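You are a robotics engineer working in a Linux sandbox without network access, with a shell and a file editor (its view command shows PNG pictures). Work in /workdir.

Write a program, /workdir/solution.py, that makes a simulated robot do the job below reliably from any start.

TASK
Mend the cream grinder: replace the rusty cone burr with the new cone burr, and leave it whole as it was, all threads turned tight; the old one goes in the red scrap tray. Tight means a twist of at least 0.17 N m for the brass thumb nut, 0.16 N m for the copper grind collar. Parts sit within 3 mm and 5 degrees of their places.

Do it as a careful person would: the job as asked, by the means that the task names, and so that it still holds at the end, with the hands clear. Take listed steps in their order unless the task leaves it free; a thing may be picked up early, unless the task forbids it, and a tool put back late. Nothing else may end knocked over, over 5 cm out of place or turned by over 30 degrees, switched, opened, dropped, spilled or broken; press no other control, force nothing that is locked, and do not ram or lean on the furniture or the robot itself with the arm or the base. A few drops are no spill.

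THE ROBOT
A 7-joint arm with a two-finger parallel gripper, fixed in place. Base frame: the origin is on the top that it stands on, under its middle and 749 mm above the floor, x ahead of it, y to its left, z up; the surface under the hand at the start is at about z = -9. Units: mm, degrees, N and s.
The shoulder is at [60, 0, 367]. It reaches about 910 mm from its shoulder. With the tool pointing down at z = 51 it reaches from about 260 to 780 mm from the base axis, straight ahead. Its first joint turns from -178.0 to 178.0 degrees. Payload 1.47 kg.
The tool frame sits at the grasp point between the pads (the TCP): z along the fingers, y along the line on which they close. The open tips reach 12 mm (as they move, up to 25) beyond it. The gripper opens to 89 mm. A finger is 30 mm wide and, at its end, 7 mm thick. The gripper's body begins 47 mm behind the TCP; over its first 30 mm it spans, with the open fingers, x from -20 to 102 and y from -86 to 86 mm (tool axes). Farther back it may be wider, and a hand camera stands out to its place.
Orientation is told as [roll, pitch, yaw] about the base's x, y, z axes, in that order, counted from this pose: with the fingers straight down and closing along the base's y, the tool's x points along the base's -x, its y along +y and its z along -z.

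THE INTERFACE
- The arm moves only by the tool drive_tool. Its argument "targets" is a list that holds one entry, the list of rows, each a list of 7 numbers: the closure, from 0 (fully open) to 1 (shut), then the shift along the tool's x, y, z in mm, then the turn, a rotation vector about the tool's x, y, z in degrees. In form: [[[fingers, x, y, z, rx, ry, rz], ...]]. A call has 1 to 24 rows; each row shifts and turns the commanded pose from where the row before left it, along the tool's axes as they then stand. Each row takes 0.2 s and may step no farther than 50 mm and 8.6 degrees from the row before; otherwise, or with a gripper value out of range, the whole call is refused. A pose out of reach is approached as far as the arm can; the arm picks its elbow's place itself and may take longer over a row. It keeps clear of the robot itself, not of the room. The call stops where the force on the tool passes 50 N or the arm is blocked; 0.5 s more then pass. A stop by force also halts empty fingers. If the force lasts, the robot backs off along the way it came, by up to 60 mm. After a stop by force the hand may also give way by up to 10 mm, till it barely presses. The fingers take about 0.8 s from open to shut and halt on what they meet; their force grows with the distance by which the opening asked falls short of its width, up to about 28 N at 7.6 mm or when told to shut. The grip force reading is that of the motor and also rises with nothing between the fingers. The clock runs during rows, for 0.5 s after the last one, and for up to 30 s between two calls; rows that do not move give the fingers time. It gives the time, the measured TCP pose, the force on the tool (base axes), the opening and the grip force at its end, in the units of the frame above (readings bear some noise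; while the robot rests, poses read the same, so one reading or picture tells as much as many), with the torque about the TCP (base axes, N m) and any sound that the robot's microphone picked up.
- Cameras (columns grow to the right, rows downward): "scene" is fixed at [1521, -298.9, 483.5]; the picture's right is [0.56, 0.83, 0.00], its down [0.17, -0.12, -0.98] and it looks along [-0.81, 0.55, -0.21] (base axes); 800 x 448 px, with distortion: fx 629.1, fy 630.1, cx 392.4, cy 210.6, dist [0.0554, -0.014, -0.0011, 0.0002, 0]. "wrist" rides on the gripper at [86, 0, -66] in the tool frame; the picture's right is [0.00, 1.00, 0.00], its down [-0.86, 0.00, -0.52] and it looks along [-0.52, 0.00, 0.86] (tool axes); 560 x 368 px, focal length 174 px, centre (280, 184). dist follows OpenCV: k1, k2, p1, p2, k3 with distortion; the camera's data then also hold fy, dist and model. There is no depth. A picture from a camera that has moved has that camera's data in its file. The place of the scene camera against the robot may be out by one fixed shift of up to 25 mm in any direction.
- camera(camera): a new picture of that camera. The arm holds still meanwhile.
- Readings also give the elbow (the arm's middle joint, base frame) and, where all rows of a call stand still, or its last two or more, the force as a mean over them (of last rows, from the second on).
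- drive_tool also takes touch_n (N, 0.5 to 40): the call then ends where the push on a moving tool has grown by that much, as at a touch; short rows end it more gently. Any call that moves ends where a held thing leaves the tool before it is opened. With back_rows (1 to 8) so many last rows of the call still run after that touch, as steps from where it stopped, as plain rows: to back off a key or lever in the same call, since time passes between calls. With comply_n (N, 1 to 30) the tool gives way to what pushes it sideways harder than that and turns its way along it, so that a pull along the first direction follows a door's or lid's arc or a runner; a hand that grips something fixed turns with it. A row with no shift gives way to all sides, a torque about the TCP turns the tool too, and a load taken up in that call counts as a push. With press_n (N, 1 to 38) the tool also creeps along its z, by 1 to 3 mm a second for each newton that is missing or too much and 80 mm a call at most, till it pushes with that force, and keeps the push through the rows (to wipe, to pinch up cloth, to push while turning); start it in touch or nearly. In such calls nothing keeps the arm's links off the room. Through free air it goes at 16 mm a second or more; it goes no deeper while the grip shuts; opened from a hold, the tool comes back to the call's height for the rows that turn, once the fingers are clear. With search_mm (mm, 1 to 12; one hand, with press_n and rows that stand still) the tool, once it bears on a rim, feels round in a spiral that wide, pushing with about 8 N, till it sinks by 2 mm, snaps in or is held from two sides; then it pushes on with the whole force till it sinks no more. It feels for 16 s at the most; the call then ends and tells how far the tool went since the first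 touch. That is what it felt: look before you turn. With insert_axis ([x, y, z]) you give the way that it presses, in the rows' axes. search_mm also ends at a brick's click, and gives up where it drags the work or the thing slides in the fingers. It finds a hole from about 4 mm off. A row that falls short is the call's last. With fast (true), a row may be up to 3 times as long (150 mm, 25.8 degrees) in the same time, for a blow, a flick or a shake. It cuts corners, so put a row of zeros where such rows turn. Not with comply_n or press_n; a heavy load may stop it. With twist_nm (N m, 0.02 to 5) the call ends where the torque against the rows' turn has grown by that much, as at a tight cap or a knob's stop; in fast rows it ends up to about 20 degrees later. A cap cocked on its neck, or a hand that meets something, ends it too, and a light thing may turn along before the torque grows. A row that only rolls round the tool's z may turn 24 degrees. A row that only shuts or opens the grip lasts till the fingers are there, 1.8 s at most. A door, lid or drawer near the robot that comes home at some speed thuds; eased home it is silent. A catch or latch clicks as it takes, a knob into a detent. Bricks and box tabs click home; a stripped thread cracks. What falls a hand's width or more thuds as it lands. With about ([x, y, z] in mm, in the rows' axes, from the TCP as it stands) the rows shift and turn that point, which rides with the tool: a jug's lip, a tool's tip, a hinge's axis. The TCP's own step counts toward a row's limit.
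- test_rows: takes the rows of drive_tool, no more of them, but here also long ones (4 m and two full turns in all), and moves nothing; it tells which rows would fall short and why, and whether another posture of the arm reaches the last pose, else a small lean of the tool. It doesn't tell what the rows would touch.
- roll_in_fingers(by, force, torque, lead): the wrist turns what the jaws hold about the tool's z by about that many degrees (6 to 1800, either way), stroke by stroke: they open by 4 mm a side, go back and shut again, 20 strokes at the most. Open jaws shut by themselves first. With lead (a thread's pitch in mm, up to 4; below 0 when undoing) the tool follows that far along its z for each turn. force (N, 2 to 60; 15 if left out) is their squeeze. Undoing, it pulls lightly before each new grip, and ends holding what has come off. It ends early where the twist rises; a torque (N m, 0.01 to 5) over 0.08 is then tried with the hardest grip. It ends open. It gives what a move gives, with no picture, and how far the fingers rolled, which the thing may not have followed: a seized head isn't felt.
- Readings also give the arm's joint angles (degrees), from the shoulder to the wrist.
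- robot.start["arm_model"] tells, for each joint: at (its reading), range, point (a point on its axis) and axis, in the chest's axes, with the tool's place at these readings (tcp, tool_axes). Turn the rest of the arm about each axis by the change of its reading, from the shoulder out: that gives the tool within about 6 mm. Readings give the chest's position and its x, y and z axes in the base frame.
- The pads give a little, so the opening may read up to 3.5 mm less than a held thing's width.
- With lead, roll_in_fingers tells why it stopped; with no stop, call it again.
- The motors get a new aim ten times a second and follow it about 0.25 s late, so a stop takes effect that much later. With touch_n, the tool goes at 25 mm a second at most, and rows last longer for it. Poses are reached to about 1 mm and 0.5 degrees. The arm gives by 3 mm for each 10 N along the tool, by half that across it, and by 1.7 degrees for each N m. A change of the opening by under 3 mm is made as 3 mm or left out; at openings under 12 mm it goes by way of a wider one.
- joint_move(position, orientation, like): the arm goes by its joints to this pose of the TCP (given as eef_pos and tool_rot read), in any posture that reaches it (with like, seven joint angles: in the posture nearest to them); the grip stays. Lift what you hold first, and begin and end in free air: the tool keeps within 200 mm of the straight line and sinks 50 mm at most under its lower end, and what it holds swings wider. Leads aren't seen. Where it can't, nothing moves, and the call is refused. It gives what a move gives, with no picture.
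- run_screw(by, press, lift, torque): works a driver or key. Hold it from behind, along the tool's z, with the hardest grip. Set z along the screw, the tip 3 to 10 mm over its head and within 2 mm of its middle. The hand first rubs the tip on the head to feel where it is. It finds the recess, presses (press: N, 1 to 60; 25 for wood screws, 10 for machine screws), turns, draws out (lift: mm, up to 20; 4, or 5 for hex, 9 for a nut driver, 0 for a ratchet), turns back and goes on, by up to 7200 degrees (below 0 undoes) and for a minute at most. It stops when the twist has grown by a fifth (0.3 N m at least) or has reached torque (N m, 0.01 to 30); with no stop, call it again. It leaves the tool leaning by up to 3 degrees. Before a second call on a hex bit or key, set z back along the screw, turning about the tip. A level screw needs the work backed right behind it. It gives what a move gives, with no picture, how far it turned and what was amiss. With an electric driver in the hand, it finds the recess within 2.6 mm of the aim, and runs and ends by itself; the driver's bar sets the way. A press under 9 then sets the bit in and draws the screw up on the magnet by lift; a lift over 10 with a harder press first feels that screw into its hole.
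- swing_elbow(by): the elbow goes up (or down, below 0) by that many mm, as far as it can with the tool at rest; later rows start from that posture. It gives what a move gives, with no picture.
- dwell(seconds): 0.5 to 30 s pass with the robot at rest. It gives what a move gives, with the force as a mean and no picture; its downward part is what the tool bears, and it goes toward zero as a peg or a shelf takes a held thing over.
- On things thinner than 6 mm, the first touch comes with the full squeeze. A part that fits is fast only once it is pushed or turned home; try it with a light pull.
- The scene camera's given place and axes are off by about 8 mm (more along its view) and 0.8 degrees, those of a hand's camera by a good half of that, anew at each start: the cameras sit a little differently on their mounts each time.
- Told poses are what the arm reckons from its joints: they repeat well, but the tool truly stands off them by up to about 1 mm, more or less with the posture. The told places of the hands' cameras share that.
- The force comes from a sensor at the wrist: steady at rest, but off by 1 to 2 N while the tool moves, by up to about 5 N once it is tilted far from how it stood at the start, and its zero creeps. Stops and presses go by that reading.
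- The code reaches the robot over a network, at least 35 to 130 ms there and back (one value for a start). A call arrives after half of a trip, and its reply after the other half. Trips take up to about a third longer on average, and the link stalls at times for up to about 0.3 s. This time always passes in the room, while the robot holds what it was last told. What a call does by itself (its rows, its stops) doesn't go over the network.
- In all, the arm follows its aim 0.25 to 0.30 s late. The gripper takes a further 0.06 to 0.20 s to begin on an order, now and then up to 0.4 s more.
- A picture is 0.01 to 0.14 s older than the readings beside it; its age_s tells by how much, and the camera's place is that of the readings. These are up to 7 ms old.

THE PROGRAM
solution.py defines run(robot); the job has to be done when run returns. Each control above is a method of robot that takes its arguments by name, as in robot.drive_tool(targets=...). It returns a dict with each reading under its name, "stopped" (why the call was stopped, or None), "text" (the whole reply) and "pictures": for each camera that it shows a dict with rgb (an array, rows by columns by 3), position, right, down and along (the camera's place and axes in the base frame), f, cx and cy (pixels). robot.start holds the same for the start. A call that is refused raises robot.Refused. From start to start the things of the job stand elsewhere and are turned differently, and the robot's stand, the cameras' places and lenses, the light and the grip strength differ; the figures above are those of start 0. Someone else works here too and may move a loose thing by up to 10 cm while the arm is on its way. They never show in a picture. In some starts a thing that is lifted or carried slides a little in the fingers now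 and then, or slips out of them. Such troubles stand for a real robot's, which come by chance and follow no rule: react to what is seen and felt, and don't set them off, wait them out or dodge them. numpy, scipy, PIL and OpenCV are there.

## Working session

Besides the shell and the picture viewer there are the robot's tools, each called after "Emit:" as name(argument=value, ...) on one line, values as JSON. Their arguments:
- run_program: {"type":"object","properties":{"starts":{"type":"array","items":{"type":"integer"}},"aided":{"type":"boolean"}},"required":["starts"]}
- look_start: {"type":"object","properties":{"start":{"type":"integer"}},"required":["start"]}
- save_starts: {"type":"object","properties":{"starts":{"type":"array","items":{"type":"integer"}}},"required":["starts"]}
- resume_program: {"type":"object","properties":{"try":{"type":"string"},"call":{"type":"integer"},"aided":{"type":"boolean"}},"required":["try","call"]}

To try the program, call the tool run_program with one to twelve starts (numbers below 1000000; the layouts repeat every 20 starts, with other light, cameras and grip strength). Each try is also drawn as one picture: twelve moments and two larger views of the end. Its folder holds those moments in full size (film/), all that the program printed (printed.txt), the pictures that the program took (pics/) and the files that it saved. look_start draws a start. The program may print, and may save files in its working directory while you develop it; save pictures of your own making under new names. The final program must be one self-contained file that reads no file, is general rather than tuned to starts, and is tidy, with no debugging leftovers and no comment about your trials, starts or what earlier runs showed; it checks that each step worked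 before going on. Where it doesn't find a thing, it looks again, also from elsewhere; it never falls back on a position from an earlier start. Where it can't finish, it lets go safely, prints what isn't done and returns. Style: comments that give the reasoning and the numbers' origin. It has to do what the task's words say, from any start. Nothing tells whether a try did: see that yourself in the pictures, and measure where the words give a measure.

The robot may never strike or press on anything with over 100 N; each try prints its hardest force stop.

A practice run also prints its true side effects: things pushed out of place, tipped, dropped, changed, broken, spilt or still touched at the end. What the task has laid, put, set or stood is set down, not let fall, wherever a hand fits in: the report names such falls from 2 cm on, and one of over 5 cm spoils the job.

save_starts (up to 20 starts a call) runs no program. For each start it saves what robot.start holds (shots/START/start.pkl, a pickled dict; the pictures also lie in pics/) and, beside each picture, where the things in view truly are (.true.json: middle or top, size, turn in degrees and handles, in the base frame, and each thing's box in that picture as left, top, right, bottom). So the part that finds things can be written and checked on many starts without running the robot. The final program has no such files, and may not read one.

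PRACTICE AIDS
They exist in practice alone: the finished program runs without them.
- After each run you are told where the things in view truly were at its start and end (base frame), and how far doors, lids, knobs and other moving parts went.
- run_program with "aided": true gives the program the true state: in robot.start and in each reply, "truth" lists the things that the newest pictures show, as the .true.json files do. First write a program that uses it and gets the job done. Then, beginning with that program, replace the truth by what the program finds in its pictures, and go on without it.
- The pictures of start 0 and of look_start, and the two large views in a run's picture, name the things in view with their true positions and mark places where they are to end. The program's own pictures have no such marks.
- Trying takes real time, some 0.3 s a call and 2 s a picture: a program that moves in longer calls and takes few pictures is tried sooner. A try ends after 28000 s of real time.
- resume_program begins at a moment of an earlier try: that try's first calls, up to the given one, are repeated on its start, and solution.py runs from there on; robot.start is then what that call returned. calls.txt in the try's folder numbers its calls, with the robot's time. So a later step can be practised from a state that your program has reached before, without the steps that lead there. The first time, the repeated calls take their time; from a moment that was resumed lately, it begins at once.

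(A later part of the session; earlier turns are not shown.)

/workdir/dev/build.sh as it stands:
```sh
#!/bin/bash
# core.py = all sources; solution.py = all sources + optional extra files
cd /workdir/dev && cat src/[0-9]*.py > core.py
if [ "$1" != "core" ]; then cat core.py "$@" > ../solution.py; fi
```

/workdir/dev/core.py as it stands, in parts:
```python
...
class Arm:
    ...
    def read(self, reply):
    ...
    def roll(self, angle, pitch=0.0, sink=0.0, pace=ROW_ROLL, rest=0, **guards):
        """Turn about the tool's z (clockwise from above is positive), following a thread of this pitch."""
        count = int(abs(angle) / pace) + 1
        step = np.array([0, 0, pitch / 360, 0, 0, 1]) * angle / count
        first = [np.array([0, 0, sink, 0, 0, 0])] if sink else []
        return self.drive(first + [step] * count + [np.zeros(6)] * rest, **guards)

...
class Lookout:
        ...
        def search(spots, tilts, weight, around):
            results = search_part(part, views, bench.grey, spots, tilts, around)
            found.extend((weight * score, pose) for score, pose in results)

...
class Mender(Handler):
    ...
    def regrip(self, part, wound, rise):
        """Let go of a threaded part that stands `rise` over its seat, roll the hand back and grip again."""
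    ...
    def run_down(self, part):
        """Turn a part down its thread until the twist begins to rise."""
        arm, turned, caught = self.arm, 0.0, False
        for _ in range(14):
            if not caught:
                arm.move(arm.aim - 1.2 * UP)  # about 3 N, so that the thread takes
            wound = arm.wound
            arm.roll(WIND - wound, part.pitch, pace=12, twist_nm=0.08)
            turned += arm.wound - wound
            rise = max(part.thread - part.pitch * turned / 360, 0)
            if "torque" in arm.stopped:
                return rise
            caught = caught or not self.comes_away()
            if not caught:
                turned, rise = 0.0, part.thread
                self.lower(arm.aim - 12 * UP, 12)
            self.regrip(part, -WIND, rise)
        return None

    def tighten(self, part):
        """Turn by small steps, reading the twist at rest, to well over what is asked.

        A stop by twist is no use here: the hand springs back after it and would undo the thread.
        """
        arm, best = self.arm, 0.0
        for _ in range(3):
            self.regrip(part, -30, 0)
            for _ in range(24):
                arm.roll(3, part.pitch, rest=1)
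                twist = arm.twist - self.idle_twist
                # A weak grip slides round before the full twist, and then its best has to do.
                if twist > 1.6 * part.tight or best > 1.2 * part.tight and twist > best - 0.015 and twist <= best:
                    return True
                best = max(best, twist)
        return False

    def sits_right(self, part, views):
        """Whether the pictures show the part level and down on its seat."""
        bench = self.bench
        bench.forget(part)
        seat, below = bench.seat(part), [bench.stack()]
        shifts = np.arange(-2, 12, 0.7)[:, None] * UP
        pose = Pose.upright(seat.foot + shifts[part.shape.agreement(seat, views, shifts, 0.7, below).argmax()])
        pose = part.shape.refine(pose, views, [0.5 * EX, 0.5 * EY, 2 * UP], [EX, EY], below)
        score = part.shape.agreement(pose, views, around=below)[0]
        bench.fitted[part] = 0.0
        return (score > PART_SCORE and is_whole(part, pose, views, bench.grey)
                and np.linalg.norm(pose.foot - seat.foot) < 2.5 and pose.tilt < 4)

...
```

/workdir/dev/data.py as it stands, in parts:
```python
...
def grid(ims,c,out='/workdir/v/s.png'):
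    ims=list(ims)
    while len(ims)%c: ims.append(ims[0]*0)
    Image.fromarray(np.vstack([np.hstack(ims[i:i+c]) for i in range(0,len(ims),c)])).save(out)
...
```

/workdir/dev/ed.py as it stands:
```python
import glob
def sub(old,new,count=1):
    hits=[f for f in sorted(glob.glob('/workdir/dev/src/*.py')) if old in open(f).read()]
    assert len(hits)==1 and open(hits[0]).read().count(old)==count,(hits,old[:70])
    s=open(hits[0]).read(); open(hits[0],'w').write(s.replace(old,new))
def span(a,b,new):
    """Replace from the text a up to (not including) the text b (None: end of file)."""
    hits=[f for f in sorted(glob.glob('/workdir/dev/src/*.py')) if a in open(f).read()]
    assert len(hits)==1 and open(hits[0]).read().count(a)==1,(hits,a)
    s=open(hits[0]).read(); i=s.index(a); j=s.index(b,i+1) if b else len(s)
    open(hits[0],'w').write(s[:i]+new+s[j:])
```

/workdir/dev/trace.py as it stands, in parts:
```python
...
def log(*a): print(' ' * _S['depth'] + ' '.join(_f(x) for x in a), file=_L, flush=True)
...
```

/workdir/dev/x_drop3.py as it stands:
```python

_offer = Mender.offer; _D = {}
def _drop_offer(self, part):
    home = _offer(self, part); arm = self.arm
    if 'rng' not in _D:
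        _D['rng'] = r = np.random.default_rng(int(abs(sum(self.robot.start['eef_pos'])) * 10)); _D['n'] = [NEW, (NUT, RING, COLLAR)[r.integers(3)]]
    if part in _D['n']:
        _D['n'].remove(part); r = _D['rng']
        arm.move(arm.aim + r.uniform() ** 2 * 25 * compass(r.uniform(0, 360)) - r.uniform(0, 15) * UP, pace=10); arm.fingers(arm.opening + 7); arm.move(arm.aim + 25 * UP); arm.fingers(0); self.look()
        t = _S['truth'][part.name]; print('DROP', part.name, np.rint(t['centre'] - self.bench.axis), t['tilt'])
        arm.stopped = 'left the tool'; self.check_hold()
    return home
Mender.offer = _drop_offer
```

```bash
cd /workdir/runs; python3 - <<'E'
import glob,re
for d in sorted(glob.glob('068_*')+glob.glob('059_*')):
    L=open(d+'/log.txt').read().split('\n'); out=[]
    for i,l in enumerate(L):
        if '>tighten' in l:
            ind=len(l)-len(l.lstrip()); T=[]
            for m in L[i+1:]:
                if len(m)-len(m.lstrip())<=ind: break
                if '>regrip' in m: T.append('|')
                if 'rz3 ' in m: T.append(re.search(r' T(-?[\d.]+)',m).group(1).replace('0.',''))
            out.append(l.split()[-1]+' '+' '.join(T))
    print(d[9:],'  '.join(out))
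E
d=068_start5063; n=$(grep -n 'does not screw' $d/log.txt | head -1 | cut -d: -f1); m=$(grep -n '>insert nut' $d/log.txt | head -1 | cut -d: -f1); sed -n "$m,${n}p" $d/log.txt | grep -v 'd\[0.0 0.0 0.0\] rz0\|pic\|>regrip' | head -40 | cut -c1-200
```

```text
80 nut | 13 10 27 33  collar | 14 18 21 25 29
85 nut | 15 06 12 03 -01 -06 -10 14 19 23 32  collar | 17 21 23 28
86 nut | 20 09 05 08 03 -08 -07 24 32  collar | 15 18 22 24 28
87 nut | 15 07 13 02 07 -08 -04 -12 13 23 29  collar | 14 17 20 23 26
89 nut | 14 14 11 -02 -07 -01 -06 08 18 26  collar | 13 15 19 23
90 nut | 15 22 26 32  collar | 09 15 18 22 26
93 nut | 02 04 11 02 01 -02 -10 12 18 11 24 31  collar | 11 14 17 19 22 26
95 
96 nut | 16 00 26 31  collar | 14 14 20 21 27
97 nut | 22 28  collar | 17 20 22 26
98 nut | 01 07 07 10 09 19 17 31  collar | 17 20 25
99 nut | 10 09 09 11 -08 03 -04 03 13 20 17 23 36  collar | 16 19 23 25
5004 nut | 01 -12 06 10 15 19 22 28 42  collar | 17 19 24 25 30
5029 nut | 22 18 00 03 -01 -01 01 -09 18 25 35  collar | 13 17 20 23 27
5039 nut | 03 12 -02 01 -02 09 10 05 13 17 31  collar | 16 17 22 24 30
5056 nut | 19 03 08 -02 -09 -01 04 25 33  collar | 12 16 21 21
5061 nut | -01 -03 10 14 19 18 30  collar | 18 21 25
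5063 nut | 02 00 01 01 02 01 01 00 01 00 02 00 01 01 02 00 02 01 01 01 01 02 01 03 | 02 01 02 01 01 01 02 00 01 02 02 01 01 01 01 01 02 02 -01 01 00 01 00 -01 | 01 -01 -03 00 00 -01 03 00 01 -02 -01 -01 00 -02 01 00 02 02 01 -01 01 01 -02 00  nut | 07 -01 07 -03 08 -10 01 01 18 24 32  collar | 18 24 24
5069 nut | 12 07 03 07 -10 03 18 31  collar | 11 17 18 22 25 29
5074 nut | 07 11 03 07 05 00 -12 15 16 24 31  collar | 12 14 19 20 26
5100 nut | 11 07 -04 09 11 18 16 32  collar | 18 20 21 23 29 27 33
5154 nut | 03 -05 10 03 25 15 08 12 09 -02 04 -07 -03 -11 13 20 33  collar | 12 11 16 19 25
5157 nut | -04 -01 06 10 06 18 21 29  collar | 13 18 21 24 28
95 nut | -10 -03 11 30  collar | 18 22 25 28
 >insert nut
  >offer nut
   #218 t434 24r d[148.7 -23.6 -182.6] rz-161 | [421.0 473.6 232.9] H(-165.1 l0.2,-0.0) F [0.0 0.2 -0.8] T-0.02 o23.3  true[420.0, 473.0, 211.0] tilt0 yaw90 q[8, 45, 59, 91, -41, 67, -118]
   =sight_held P([-0.5 -0.0 27.9] t180.0@0) 0.50 27.90
    =fit_upright -> (P([385.9 464.6 138.9] t0.0@0), 0.50) 
   =sight_grinder True [385.9 464.6 -3.1] 21.58
   #221 t436 2r d[36.7 0.2 -0.0] rz-0 | [386.3 463.9 232.6] H(-165.3 l0.3,-0.0) F [0.1 0.1 -0.7] T-0.02 o23.3  true[386.0, 464.0, 211.0] tilt0 yaw90 q[5, 41, 63, 99, -40, 64, -114]
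  #222 t438 5r d[0.0 0.0 20.3] rz0 touch_n=4.00 | [385.5 463.8 211.8] H(-165.3 l0.3,0.1) F [-0.1 0.1 -0.6] T-0.01 o23.3  true[385.0, 464.0, 190.0] tilt0 yaw90 q[5, 43, 61, 100, -42, 62, -113]
  #223 t440 16r d[-0.1 0.6 24.0] rz0 touch_n=3.00 | [385.9 464.5 203.0] H(-165.3 l0.3,-0.0) F [-0.4 0.5 0.2] T-0.01 o22.8 row 8: touch true[385.0, 464.0, 181.0] tilt0 yaw89 q[6, 44, 60, 100, -43, 61, 
 >run_down nut
  #224 t441 1r d[0.0 0.0 1.2] rz0 | [385.9 464.5 203.0] H(-165.2 l0.3,-0.0) F [-0.7 -0.8 2.3] T0.00 o22.8  true[385.0, 464.0, 181.0] tilt0 yaw89 q[6, 44, 60, 100, -43, 61, -113]
  #225 t446 24r d[0.0 0.0 0.8] rz280 twist_nm=0.08 | [385.9 464.3 201.9] H(-85.0 l0.0,-0.1) F [-0.5 0.4 -0.5] T0.00 o22.8  true[385.0, 464.0, 181.0] tilt0 yaw168 
   #226 t448 7r d[0.0 -0.0 -6.0] rz0 touch_n=4 | [385.9 464.3 201.9] H(-84.8 l0.0,-0.1) F [-0.5 0.0 -0.7] T0.00 o22.8 row 4: touch true[385.0, 464.0, 181.0] tilt0 yaw168 
  =comes_away -> False 
   #228 t453 13r d[0.0 0.0 0.4] rz-280 | [385.6 464.8 202.0] H(-164.8 l0.2,-0.1) F [0.0 0.3 -0.2] T-0.02 o36.0    q[7, 43, 59, 100, -42, 61, -113]
   =shut_on P([-0.1 -0.0 27.7] t179.8@180) None 27.60
  #230 t462 24r d[0.0 0.0 0.8] rz280 twist_nm=0.08 | [385.8 464.1 200.7] H(-85.0 l0.1,-0.1) F [0.6 1.1 -0.5] T-0.03 o22.3  true[385.0, 464.0, 180.0] tilt0 yaw-108 
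   #232 t468 13r d[0.0 0.0 -0.0] rz-280 | [385.9 464.2 201.9] H(-165.0 l0.1,0.0) F [-0.1 0.4 -0.4] T-0.01 o35.5    q[7, 42, 58, 100, -40, 60, -114]
   =shut_on P([-0.1 0.0 28.4] t180.0@0) None 27.60
  #234 t476 24r d[0.0 0.0 0.8] rz280 twist_nm=0.08 | [385.7 464.0 200.6] H(-85.2 l0.0,-0.0) F [0.4 1.3 -0.3] T-0.04 o23.3  true[385.0, 464.0, 179.0] tilt0 yaw-27 
   #236 t482 13r d[0.0 0.0 -0.0] rz-280 | [385.5 464.7 201.9] H(-165.0 l0.1,0.1) F [-0.2 0.0 -0.3] T-0.01 o35.3    q[7, 42, 58, 100, -41, 61, -114]
   =shut_on P([-0.4 -0.0 29.1] t179.9@0) None 28.40
  #238 t492 24r d[0.0 0.0 0.8] rz280 twist_nm=0.08 | [386.0 463.8 200.9] H(-85.2 l-0.1,-0.0) F [0.0 0.3 -0.4] T0.02 o24.0  true[385.0, 464.0, 178.0] tilt0 yaw53 
   #240 t498 13r d[0.0 0.0 -0.0] rz-280 | [385.3 464.3 201.8] H(-165.2 l0.1,-0.1) F [-0.3 0.0 -0.7] T-0.01 o36.0    q[8, 42, 57, 100, -40, 60, -114]
   =shut_on P([-0.6 0.0 29.8] t179.9@180) None 28.00
  #242 t504 24r d[0.0 0.0 0.8] rz280 twist_nm=0.08 | [385.8 464.3 201.3] H(70.2 l0.2,-0.2) F [-0.1 -0.2 -0.4] T-0.02 o23.5 row 12: twist true[385.0, 464.0, 178.0] tilt0 yaw-72 
 >tighten nut
   #244 t506 2r d[0.0 0.0 5.2] rz-15 | [385.7 464.3 196.2] H(85.2 l0.1,-0.1) F [-0.1 -0.2 -0.1] T0.01 o36.0    
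   =shut_on P([0.2 0.0 27.3] t179.9@0) None 28.00
  #246 t509 2r d[0.0 0.0 0.0] rz3 | [385.7 464.4 196.2] H(82.1 l0.1,-0.0) F [-0.3 -0.1 -0.3] T0.02 o22.3  true[385.0, 464.0, 178.0] tilt0 yaw-75 
  #247 t510 2r d[0.0 0.0 0.0] rz3 | [385.7 464.3 196.1] H(79.0 l0.1,-0.0) F [-0.2 -0.1 -0.5] T0.00 o22.3  true[385.0, 464.0, 178.0] tilt0 yaw-78 
  #248 t511 2r d[0.0 0.0 0.0] rz3 | [385.7 464.3 196.1] H(76.1 l0.1,-0.0) F [0.0 -0.2 -0.4] T0.01 o22.3  true[385.0, 464.0, 178.0] tilt0 yaw-81 
  #249 t512 2r d[0.0 0.0 0.0] rz3 | [385.7 464.3 196.1] H(73.0 l0.1,-0.0) F [-0.2 -0.2 -0.3] T0.01 o22.3  true[385.0, 464.0, 178.0] tilt0 yaw-84 
  #250 t513 2r d[0.0 0.0 0.0] rz3 | [385.7 464.3 196.1] H(70.2 l0.1,-0.0) F [-0.4 -0.1 -0.3] T0.02 o22.3  true[385.0, 464.0, 178.0] tilt0 yaw-87 
  #251 t514 2r d[0.0 0.0 0.0] rz3 | [385.7 464.3 196.1] H(67.1 l0.1,-0.0) F [-0.3 -0.3 -0.5] T0.01 o22.3  true[385.0, 464.0, 178.0] tilt0 yaw-90 
  #252 t515 2r d[0.0 0.0 0.0] rz3 | [385.7 464.3 196.1] H(64.3 l0.1,-0.0) F [-0.1 -0.4 -0.4] T0.01 o22.3  true[385.0, 464.0, 178.0] tilt0 yaw-93 
  #253 t516 2r d[0.0 0.0 0.0] rz3 | [385.7 464.3 196.1] H(61.1 l0.1,-0.0) F [-0.3 -0.1 -0.5] T0.00 o22.3  true[385.0, 464.0, 178.0] tilt0 yaw-96 
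  #254 t518 2r d[0.0 0.0 0.0] rz3 | [385.7 464.3 196.1] H(58.2 l0.1,-0.1) F [-0.2 -0.2 -0.3] T0.01 o22.3  true[385.0, 464.0, 178.0] tilt0 yaw-99 
  #255 t518 2r d[0.0 0.0 0.0] rz3 | [385.7 464.3 196.1] H(55.1 l0.1,-0.1) F [0.0 -0.5 -0.3] T0.00 o22.3  true[385.0, 464.0, 178.0] tilt0 yaw-102 
  #256 t520 2r d[0.0 0.0 0.0] rz3 | [385.7 464.3 196.1] H(52.3 l0.1,-0.1) F [-0.4 -0.1 -0.3] T0.02 o22.3  true[385.0, 464.0, 178.0] tilt0 yaw-105 
```

```bash
cd /workdir/dev; python3 - <<'E'
from ed import *
span('''        arm, best = self.arm, 0.0
''','''    def sits_right(''','''        for margin in (1.6, 1.3, 1.15):  # a weak grip slides round before the full twist, and then less has to do
            self.regrip(part, -30, 0)
            for _ in range(24):
                self.arm.roll(3, part.pitch, rest=1)
                if self.arm.twist - self.idle_twist > margin * part.tight:
                    return True
        return False

''')
sub('''            if "torque" in arm.stopped:
                return rise
''','''            # Knurls shifting on the pads can end a stroke too, so an early stop counts only if it comes again.
            if "torque" in arm.stopped and (rise < 0.6 * part.pitch or arm.wound - wound < 40):
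                return rise
''')
E
./build.sh trace.py; awk 'length>120' core.py; cd ../runs; python3 - <<'E'
import glob,re
for d in sorted(glob.glob('068_*')+glob.glob('059_*')+glob.glob('053_*')):
    L=open(d+'/log.txt').read().split('\n'); out=[]
    for i,l in enumerate(L):
        if '>run_down' in l:
            ind=len(l)-len(l.lstrip()); T=0
            for m in L[i+1:]:
                if len(m)-len(m.lstrip())<=ind: break
                if 'comes_away -> True' in m: T=0
                if 'twist_nm' in m:
                    r=re.search(r'row (\d+): twist',m); T+=280 if not r else (int(r.group(1))-1)*11.67
            out.append(l.split()[-1]+' %d'%T)
    print(d[9:],' '.join(out),end=' | ')
E
```

```text
113 nut 2193 collar 1061 | 119 nut 2170 collar 1073 | 77 nut 2228 collar 1061 | 78 nut 2170 collar 1061 | 79 nut 2181 collar 1073 | 80 nut 2181 collar 1073 | 81 nut 2181 collar 1073 | 82 nut 2228 collar 1073 | 84 nut 2158 collar 1073 | 85 nut 2181 collar 1061 | 93 nut 2216 collar 1061 | 99 nut 2193 collar 1085 | 80 nut 2216 collar 1061 | 85 nut 2193 collar 1073 | 86 nut 2158 collar 1061 | 87 nut 2228 collar 1073 | 89 nut 2181 collar 1073 | 90 nut 2170 collar 1061 | 93 nut 2146 collar 1061 | 95  | 96 nut 2193 collar 1061 | 97 nut 2170 collar 1073 | 98 nut 2170 collar 1073 | 99 nut 2181 collar 1085 | 5004 nut 2181 collar 1073 | 5029 nut 2193 collar 1061 | 5039 nut 2170 collar 1061 | 5056 nut 2205 collar 1096 | 5061 nut 2228 collar 1073 | 5063 nut 1248 nut 2170 collar 1073 | 5069 nut 2193 collar 1050 | 5074 nut 2181 collar 1073 | 5100 nut 2181 collar 1061 | 5154 nut 2181 collar 1061 | 5157 nut 2170 collar 1061 | 95 nut 2181 collar 1073 | 
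```

```bash
cd /workdir/dev; python3 - <<'E'
from ed import *
sub('rise < 0.6 * part.pitch','rise < 0.3 * part.pitch')
E
./build.sh trace.py x_drop3.py
```

```text
(no output)
```

Emit:
run_program(starts=[79,91,92,5001,5002,5006,5007,5010], aided=true)

```text
start 79: the program ran to its end; ended at 1179 s after 617 calls; force stops 0; side effects: none; picture: runs/069_start79/film.png
truly, at the start (base frame, mm): cream grinder middle [412.0, 292.0, 86.0], turned 43.0 degrees; new cone burr middle [550.0, 528.0, 8.0], turned -141.0 degrees; dosing hopper middle [399.0, 306.0, 186.0], turned 43.0 degrees; bellows middle [399.0, 306.0, 222.0], turned 43.0 degrees; bellows lid middle [399.0, 306.0, 250.0], turned 43.0 degrees; copper grind collar middle [399.0, 306.0, 155.0], turned 43.0 degrees; red scrap tray top [199.0, 463.0, -1.0], turned 17.0 degrees
truly, at the end (base frame, mm): cream grinder middle [412.0, 292.0, 86.0], turned 43.0 degrees; dosing hopper middle [400.0, 306.0, 186.0], turned 44.0 degrees; bellows middle [400.0, 306.0, 222.0], turned 44.0 degrees; bellows lid middle [400.0, 306.0, 250.0], turned 44.0 degrees; copper grind collar middle [399.0, 306.0, 155.0], turned 18.0 degrees; rusty cone burr middle [200.0, 466.0, 14.0], turned 75.0 degrees; red scrap tray top [199.0, 463.0, -1.0], turned 17.0 degrees
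Trying again: the new cone burr will not stand up.
DROP new cone burr [  1.   0. 157.] 0
Trying again: the new cone burr slipped out of the fingers.
DROP copper grind collar [ -1.   0. 166.] 0
Trying again: the copper grind collar slipped out of the fingers.
The grinder is mended.

start 91: the program ran to its end; ended at 2186 s after 858 calls; force stops 0; side effects: none; picture: runs/069_start91/film.png
truly, at the start (base frame, mm): cream grinder middle [379.0, 299.0, 86.0], turned -3.0 degrees; new cone burr middle [693.0, 353.0, 7.0], turned -13.0 degrees; dosing hopper middle [380.0, 318.0, 186.0], turned -3.0 degrees; bellows middle [380.0, 318.0, 221.0], turned -3.0 degrees; bellows lid middle [380.0, 318.0, 250.0], turned -3.0 degrees; copper grind collar middle [380.0, 318.0, 155.0], turned -3.0 degrees; red scrap tray top [153.0, 356.0, -1.0], turned -35.0 degrees; red scrap tray middle [153.0, 356.0, 7.0], turned -35.0 degrees
truly, at the end (base frame, mm): cream grinder middle [379.0, 299.0, 86.0], turned -3.0 degrees; new cone burr middle [128.0, 338.0, 11.0], turned 81.0 degrees; ring burr middle [340.0, 111.0, 6.0], turned 22.0 degrees; dosing hopper middle [515.0, 200.0, 17.0], turned -24.0 degrees; bellows middle [515.0, 200.0, 53.0], turned -24.0 degrees; bellows lid middle [515.0, 200.0, 81.0], turned -24.0 degrees; brass thumb nut middle [413.0, 91.0, 1.0], turned -90.0 degrees; copper grind collar middle [268.0, 453.0, 12.0], turned 76.0 degrees; rusty cone burr middle [183.0, 483.0, 10.0], turned 53.0 degrees; red scrap tray top [146.0, 355.0, -1.0], turned -35.0 degrees
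Trying again: the copper grind collar slipped out of the fingers.
Trying again: the copper grind collar is nowhere to be seen.
Trying again: there is no clear way to set the copper grind collar down.
Trying again: the ring burr slipped out of the fingers.
DROP new cone burr [-252.   21.   16.] 100
Trying again: the new cone burr slipped out of the fingers.
Trying again: the new cone burr cannot be reached.
Trying again: the new cone burr cannot be reached.
Giving up: the new cone burr cannot be reached.
Not done: fit the new cone burr; fit the brass thumb nut; fit the ring burr; fit the copper grind collar; fit the hopper with its bellows and lid; see that the rusty cone burr is still in the tray.

start 92: the program ran to its end; ended at 1208 s after 613 calls; force stops 0; side effects: none; picture: runs/069_start92/film.png
truly, at the start (base frame, mm): cream grinder middle [430.0, 261.0, 88.0], turned -10.0 degrees; new cone burr middle [611.0, 287.0, 9.0], turned -76.0 degrees; dosing hopper middle [433.0, 279.0, 187.0], turned -10.0 degrees; bellows middle [433.0, 279.0, 223.0], turned -10.0 degrees; bellows lid middle [433.0, 279.0, 251.0], turned -10.0 degrees; copper grind collar middle [433.0, 279.0, 157.0], turned -10.0 degrees; red scrap tray top [247.0, 402.0, 1.0], turned -1.0 degrees
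truly, at the end (base frame, mm): cream grinder middle [430.0, 261.0, 88.0], turned -10.0 degrees; dosing hopper middle [433.0, 280.0, 187.0], turned -7.0 degrees; bellows middle [433.0, 280.0, 223.0], turned -7.0 degrees; bellows lid middle [433.0, 280.0, 251.0], turned -7.0 degrees; copper grind collar middle [433.0, 279.0, 157.0], turned -174.0 degrees; rusty cone burr middle [246.0, 405.0, 16.0], turned 18.0 degrees; red scrap tray top [247.0, 402.0, 1.0], turned -1.0 degrees
DROP new cone burr [35. 83. 15.] 180
Trying again: the new cone burr slipped out of the fingers.
DROP copper grind collar [-10.  -6. 171.] 32
Trying again: the copper grind collar slipped out of the fingers.
The grinder is mended.

start 5001: the program ran to its end; ended at 985 s after 503 calls; force stops 0; side effects: none; picture: runs/069_start5001/film.png
truly, at the start (base frame, mm): cream grinder middle [428.0, 367.0, 82.0], turned 14.0 degrees; new cone burr middle [686.0, 389.0, 3.0], turned -103.0 degrees; dosing hopper middle [423.0, 386.0, 182.0], turned 14.0 degrees; bellows middle [423.0, 386.0, 217.0], turned 14.0 degrees; bellows lid middle [423.0, 386.0, 246.0], turned 14.0 degrees; copper grind collar middle [423.0, 386.0, 151.0], turned 14.0 degrees; red scrap tray top [189.0, 397.0, -5.0], turned 32.0 degrees
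truly, at the end (base frame, mm): cream grinder middle [427.0, 367.0, 82.0], turned 14.0 degrees; dosing hopper middle [424.0, 386.0, 182.0], turned 14.0 degrees; bellows middle [424.0, 386.0, 217.0], turned 14.0 degrees; bellows lid middle [424.0, 386.0, 246.0], turned 14.0 degrees; copper grind collar middle [423.0, 386.0, 151.0], turned 61.0 degrees; rusty cone burr middle [187.0, 400.0, 10.0], turned 41.0 degrees; red scrap tray top [189.0, 397.0, -5.0], turned 32.0 degrees; spare part card middle [604.0, 425.0, 3.0], turned -22.0 degrees
DROP new cone burr [  1.   0. 157.] 0
Trying again: the new cone burr slipped out of the fingers.
DROP ring burr [  84. -108.   11.] 0
Trying again: the ring burr slipped out of the fingers.
The grinder is mended.

start 5002: the program ran to its end; ended at 764 s after 335 calls; force stops 0; side effects: none; picture: runs/069_start5002/film.png
truly, at the start (base frame, mm): cream grinder middle [248.0, 335.0, 85.0], turned -82.0 degrees; new cone burr middle [201.0, 119.0, 21.0], turned -34.0 degrees; dosing hopper middle [267.0, 338.0, 185.0], turned -82.0 degrees; bellows middle [267.0, 338.0, 220.0], turned -82.0 degrees; bellows lid middle [267.0, 338.0, 249.0], turned -82.0 degrees; copper grind collar middle [267.0, 338.0, 154.0], turned -82.0 degrees; red scrap tray top [426.0, 604.0, -2.0], turned -100.0 degrees
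truly, at the end (base frame, mm): cream grinder middle [248.0, 335.0, 85.0], turned -82.0 degrees; ring burr middle [113.0, 430.0, 5.0], turned -102.0 degrees; dosing hopper middle [407.0, 443.0, 16.0], turned -89.0 degrees; bellows middle [407.0, 443.0, 52.0], turned -89.0 degrees; bellows lid middle [407.0, 443.0, 80.0], turned -89.0 degrees; brass thumb nut middle [77.0, 358.0, 0.0], turned -116.0 degrees; copper grind collar middle [227.0, 496.0, 11.0], turned -168.0 degrees; rusty cone burr middle [427.0, 605.0, 13.0], turned -82.0 degrees; red scrap tray top [426.0, 604.0, -2.0], turned -100.0 degrees; spare part card middle [217.0, 147.0, 6.0], turned -119.0 degrees
truly, parts that move: brown cake box back wall turns from 90 (shut) to 0 (open) degrees: -0 at the start, -0 to -0 on the way, -0 at the end; brown cake box lid turns from 90 (shut) to 0 (open) degrees: 0 at the start, 0 to 0 on the way, 0 at the end; brown cake box lid flap turns from 90 (shut) to 0 (open) degrees: 0 at the start, 0 to 0 on the way, 0 at the end
DROP new cone burr [ 21. -81.  12.] 100
Trying again: the new cone burr slipped out of the fingers.
Trying again: the new cone burr cannot be reached.
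Trying again: the new cone burr cannot be reached.
Giving up: the new cone burr cannot be reached.
Not done: fit the new cone burr; fit the brass thumb nut; fit the ring burr; fit the copper grind collar; fit the hopper with its bellows and lid; see that the rusty cone burr is still in the tray.

start 5006: the program ran to its end; ended at 543 s after 234 calls; force stops 0; side effects: none; picture: runs/069_start5006/film.png
truly, at the start (base frame, mm): cream grinder middle [219.0, 420.0, 83.0], turned -144.0 degrees; new cone burr middle [231.0, 113.0, 19.0], turned 130.0 degrees; dosing hopper middle [231.0, 404.0, 183.0], turned -144.0 degrees; bellows middle [231.0, 404.0, 219.0], turned -144.0 degrees; bellows lid middle [231.0, 404.0, 247.0], turned -144.0 degrees; copper grind collar middle [231.0, 404.0, 153.0], turned -144.0 degrees; red scrap tray top [439.0, 524.0, -4.0], turned -128.0 degrees
truly, at the end (base frame, mm): cream grinder middle [219.0, 420.0, 83.0], turned -144.0 degrees; new cone burr middle [479.0, 335.0, 7.0], turned 1.0 degrees; ring burr middle [311.0, 562.0, 3.0], turned -114.0 degrees; dosing hopper middle [365.0, 299.0, 15.0], turned -126.0 degrees; bellows middle [365.0, 299.0, 50.0], turned -126.0 degrees; bellows lid middle [365.0, 299.0, 79.0], turned -126.0 degrees; brass thumb nut middle [183.0, 424.0, 139.0], turned -100.0 degrees; copper grind collar middle [79.0, 332.0, 10.0], turned 140.0 degrees; rusty cone burr middle [230.0, 404.0, 149.0], turned -144.0 degrees; red scrap tray top [439.0, 524.0, -4.0], turned -128.0 degrees
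Trying again: the brass thumb nut slipped out of the fingers.
Trying again: the brass thumb nut cannot be reached.
Trying again: the brass thumb nut cannot be reached.
Giving up: the brass thumb nut cannot be reached.
Not done: take off the brass thumb nut; put the rusty cone burr in the scrap tray; fit the new cone burr; fit the brass thumb nut; fit the ring burr; fit the copper grind collar; fit the hopper with its bellows and lid; see that the rusty cone burr is still in the tray.

start 5007: the program ran to its end; ended at 1287 s after 614 calls; force stops 0; side effects: none; picture: runs/069_start5007/film.png
truly, at the start (base frame, mm): cream grinder middle [561.0, 200.0, 88.0], turned -42.0 degrees; new cone burr middle [802.0, 180.0, 24.0], turned -147.0 degrees; dosing hopper middle [574.0, 214.0, 188.0], turned -42.0 degrees; bellows middle [574.0, 214.0, 224.0], turned -42.0 degrees; bellows lid middle [574.0, 214.0, 252.0], turned -42.0 degrees; copper grind collar middle [574.0, 214.0, 158.0], turned -42.0 degrees; red scrap tray top [340.0, 355.0, 1.0], turned 1.0 degrees
truly, at the end (base frame, mm): cream grinder middle [562.0, 200.0, 88.0], turned -42.0 degrees; dosing hopper middle [575.0, 214.0, 188.0], turned -43.0 degrees; bellows middle [575.0, 214.0, 224.0], turned -43.0 degrees; bellows lid middle [575.0, 214.0, 252.0], turned -43.0 degrees; copper grind collar middle [574.0, 214.0, 158.0], turned 4.0 degrees; rusty cone burr middle [339.0, 355.0, 16.0], turned -15.0 degrees; red scrap tray top [340.0, 355.0, 1.0], turned 1.0 degrees; spare part card middle [767.0, 219.0, 9.0], turned -12.0 degrees
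DROP new cone burr [ -1.  -1. 156.] 0
Trying again: the new cone burr slipped out of the fingers.
DROP brass thumb nut [166.  41.  23.] 90
Trying again: the brass thumb nut slipped out of the fingers.
The grinder is mended.

start 5010: the program ran to its end; ended at 938 s after 458 calls; force stops 0; side effects: none; picture: runs/069_start5010/film.png
truly, at the start (base frame, mm): cream grinder middle [465.0, 227.0, 84.0], turned -38.0 degrees; new cone burr middle [741.0, 162.0, 5.0], turned 13.0 degrees; dosing hopper middle [477.0, 242.0, 184.0], turned -38.0 degrees; bellows middle [477.0, 242.0, 219.0], turned -38.0 degrees; bellows lid middle [477.0, 242.0, 248.0], turned -38.0 degrees; copper grind collar middle [477.0, 242.0, 153.0], turned -38.0 degrees; red scrap tray top [278.0, 260.0, -3.0], turned -23.0 degrees; red scrap tray middle [278.0, 260.0, 6.0], turned -23.0 degrees
truly, at the end (base frame, mm): cream grinder middle [465.0, 227.0, 84.0], turned -38.0 degrees; dosing hopper middle [477.0, 242.0, 184.0], turned -37.0 degrees; bellows middle [477.0, 242.0, 219.0], turned -37.0 degrees; bellows lid middle [477.0, 242.0, 248.0], turned -37.0 degrees; copper grind collar middle [477.0, 242.0, 153.0], turned 10.0 degrees; rusty cone burr middle [281.0, 262.0, 12.0], turned -18.0 degrees; red scrap tray top [278.0, 260.0, -3.0], turned -23.0 degrees; red scrap tray middle [278.0, 260.0, 6.0], turned -23.0 degrees
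DROP new cone burr [ -0.   0. 157.] 0
Trying again: the new cone burr slipped out of the fingers.
DROP ring burr [ -0.   1. 155.] 0
Trying again: the ring burr slipped out of the fingers.
The grinder is mended.
```

```bash
cd /workdir/dev; for s in 5006 5002 91; do grep '=resting' ../runs/069_start$s/log.txt | tail -1 | cut -c1-120; done; grep -n '!!\|=shut_on\|>set_down\|=resting' ../runs/069_start79/log.txt | head -22 | cut -c1-110; python3 - <<'E'
from core import *; from data import *
ims=[]
for s in (5006,5002,91):
    Ps=rp(f'069_start{s}','*examine')[-3:]; ims+= [Ps[0]['rgb'],Ps[1]['rgb'],Ps[2]['rgb']]; print(s,Ps[-1]['n'],Ps[-1]['bench']['axis'],Ps[-1]['bench']['yaw'])
grid([im[:300,80:480] for im in ims],3)
E
```

```text
    =resting_places nut -> ((0.58, P([183.0 424.9 132.6] t0.3@-164)), (0.24, P([180.1 429.2 145.1] t88.7@-38)), (0.23, P
    =resting_places new -> ((0.33, P([301.5 251.7 9.9] t99.0@154)), (0.33, P([300.7 250.5 9.5] t97.5@150)), (0.26, P([27
    =resting_places new -> ((0.47, P([115.7 344.2 13.1] t99.0@-30)), (0.46, P([116.0 344.7 12.5] t98.0@-33)), (0.23, P([
40:   =resting_places new -> ((0.37, P([560.7 517.4 9.5] t98.0@135)), (0.36, P([560.9 517.6 9.5] t98.2@136)), 
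48:    =resting_places new -> ((0.46, P([559.7 517.0 11.1] t102.0@133)), (0.45, P([560.1 517.4 10.6] t101.0@13
54:   =shut_on P([7.3 -0.0 20.3] t115.0@0) None 29.10
56:   >set_down [638.2 203.0 31.7] H(-71.6 l33.2,11.1)
74:    =resting_places new -> ((0.47, P([641.7 209.7 8.1] t98.4@-77)), (0.46, P([639.4 209.5 9.3] t98.1@-73)),
81:   =shut_on P([30.0 0.0 17.2] t85.2@180) None 28.20
83:   >set_down [636.0 209.7 25.1] H(-71.6 l-4.7,-1.6)
96:    =resting_places new -> ((0.42, P([647.3 177.5 10.2] t100.5@109)), (0.27, P([640.7 176.7 9.6] t99.3@94))
104:   =shut_on P([30.6 -0.0 16.9] t84.9@180) None 27.80
106:   >set_down [647.8 160.1 27.7] H(91.6 l0.0,-0.0)
119:    =resting_places new -> ((0.46, P([646.8 191.9 10.2] t100.2@-87)), (0.42, P([649.7 192.0 10.3] t98.3@-9
127:   =shut_on P([31.1 -0.0 17.0] t84.9@180) None 28.40
129:   >set_down [642.0 209.7 25.1] H(-71.8 l-4.7,-1.6)
142:    =resting_places new -> ((0.42, P([652.7 178.6 10.0] t99.8@109)), (0.40, P([652.4 178.5 9.9] t99.9@109)
150:   =shut_on P([30.5 -0.0 17.6] t84.9@180) None 27.90
152:   >set_down [653.8 160.1 27.7] H(91.5 l0.0,-0.0)
165:    =resting_places new -> ((0.45, P([652.5 190.8 10.3] t101.4@-87)), (0.27, P([644.1 189.6 8.7] t98.3@-71
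173:   =shut_on P([31.1 0.0 17.6] t84.9@-180) None 27.80
175:   >set_down [642.0 209.7 25.1] H(-71.8 l-4.7,-1.6)
188:    =resting_places new -> ((0.43, P([652.5 179.0 10.0] t100.4@109)), (0.25, P([651.0 180.7 9.8] t100.5@93
189: !!make_handy Trouble('the new cone burr will not stand up')
199:   =resting_places new -> ((0.47, P([653.6 179.2 10.1] t98.9@112)), (0.46, P([653.1 179.0 10.1] t98.4@110)
5006 41 [231.12 404.73  -7.2 ] 216.33333333333334
5002 65 [266.78 338.41  -5.8 ] 276.6666666666667
91 192 [379.69 316.79  -5.4 ] -2.500000000000001
```

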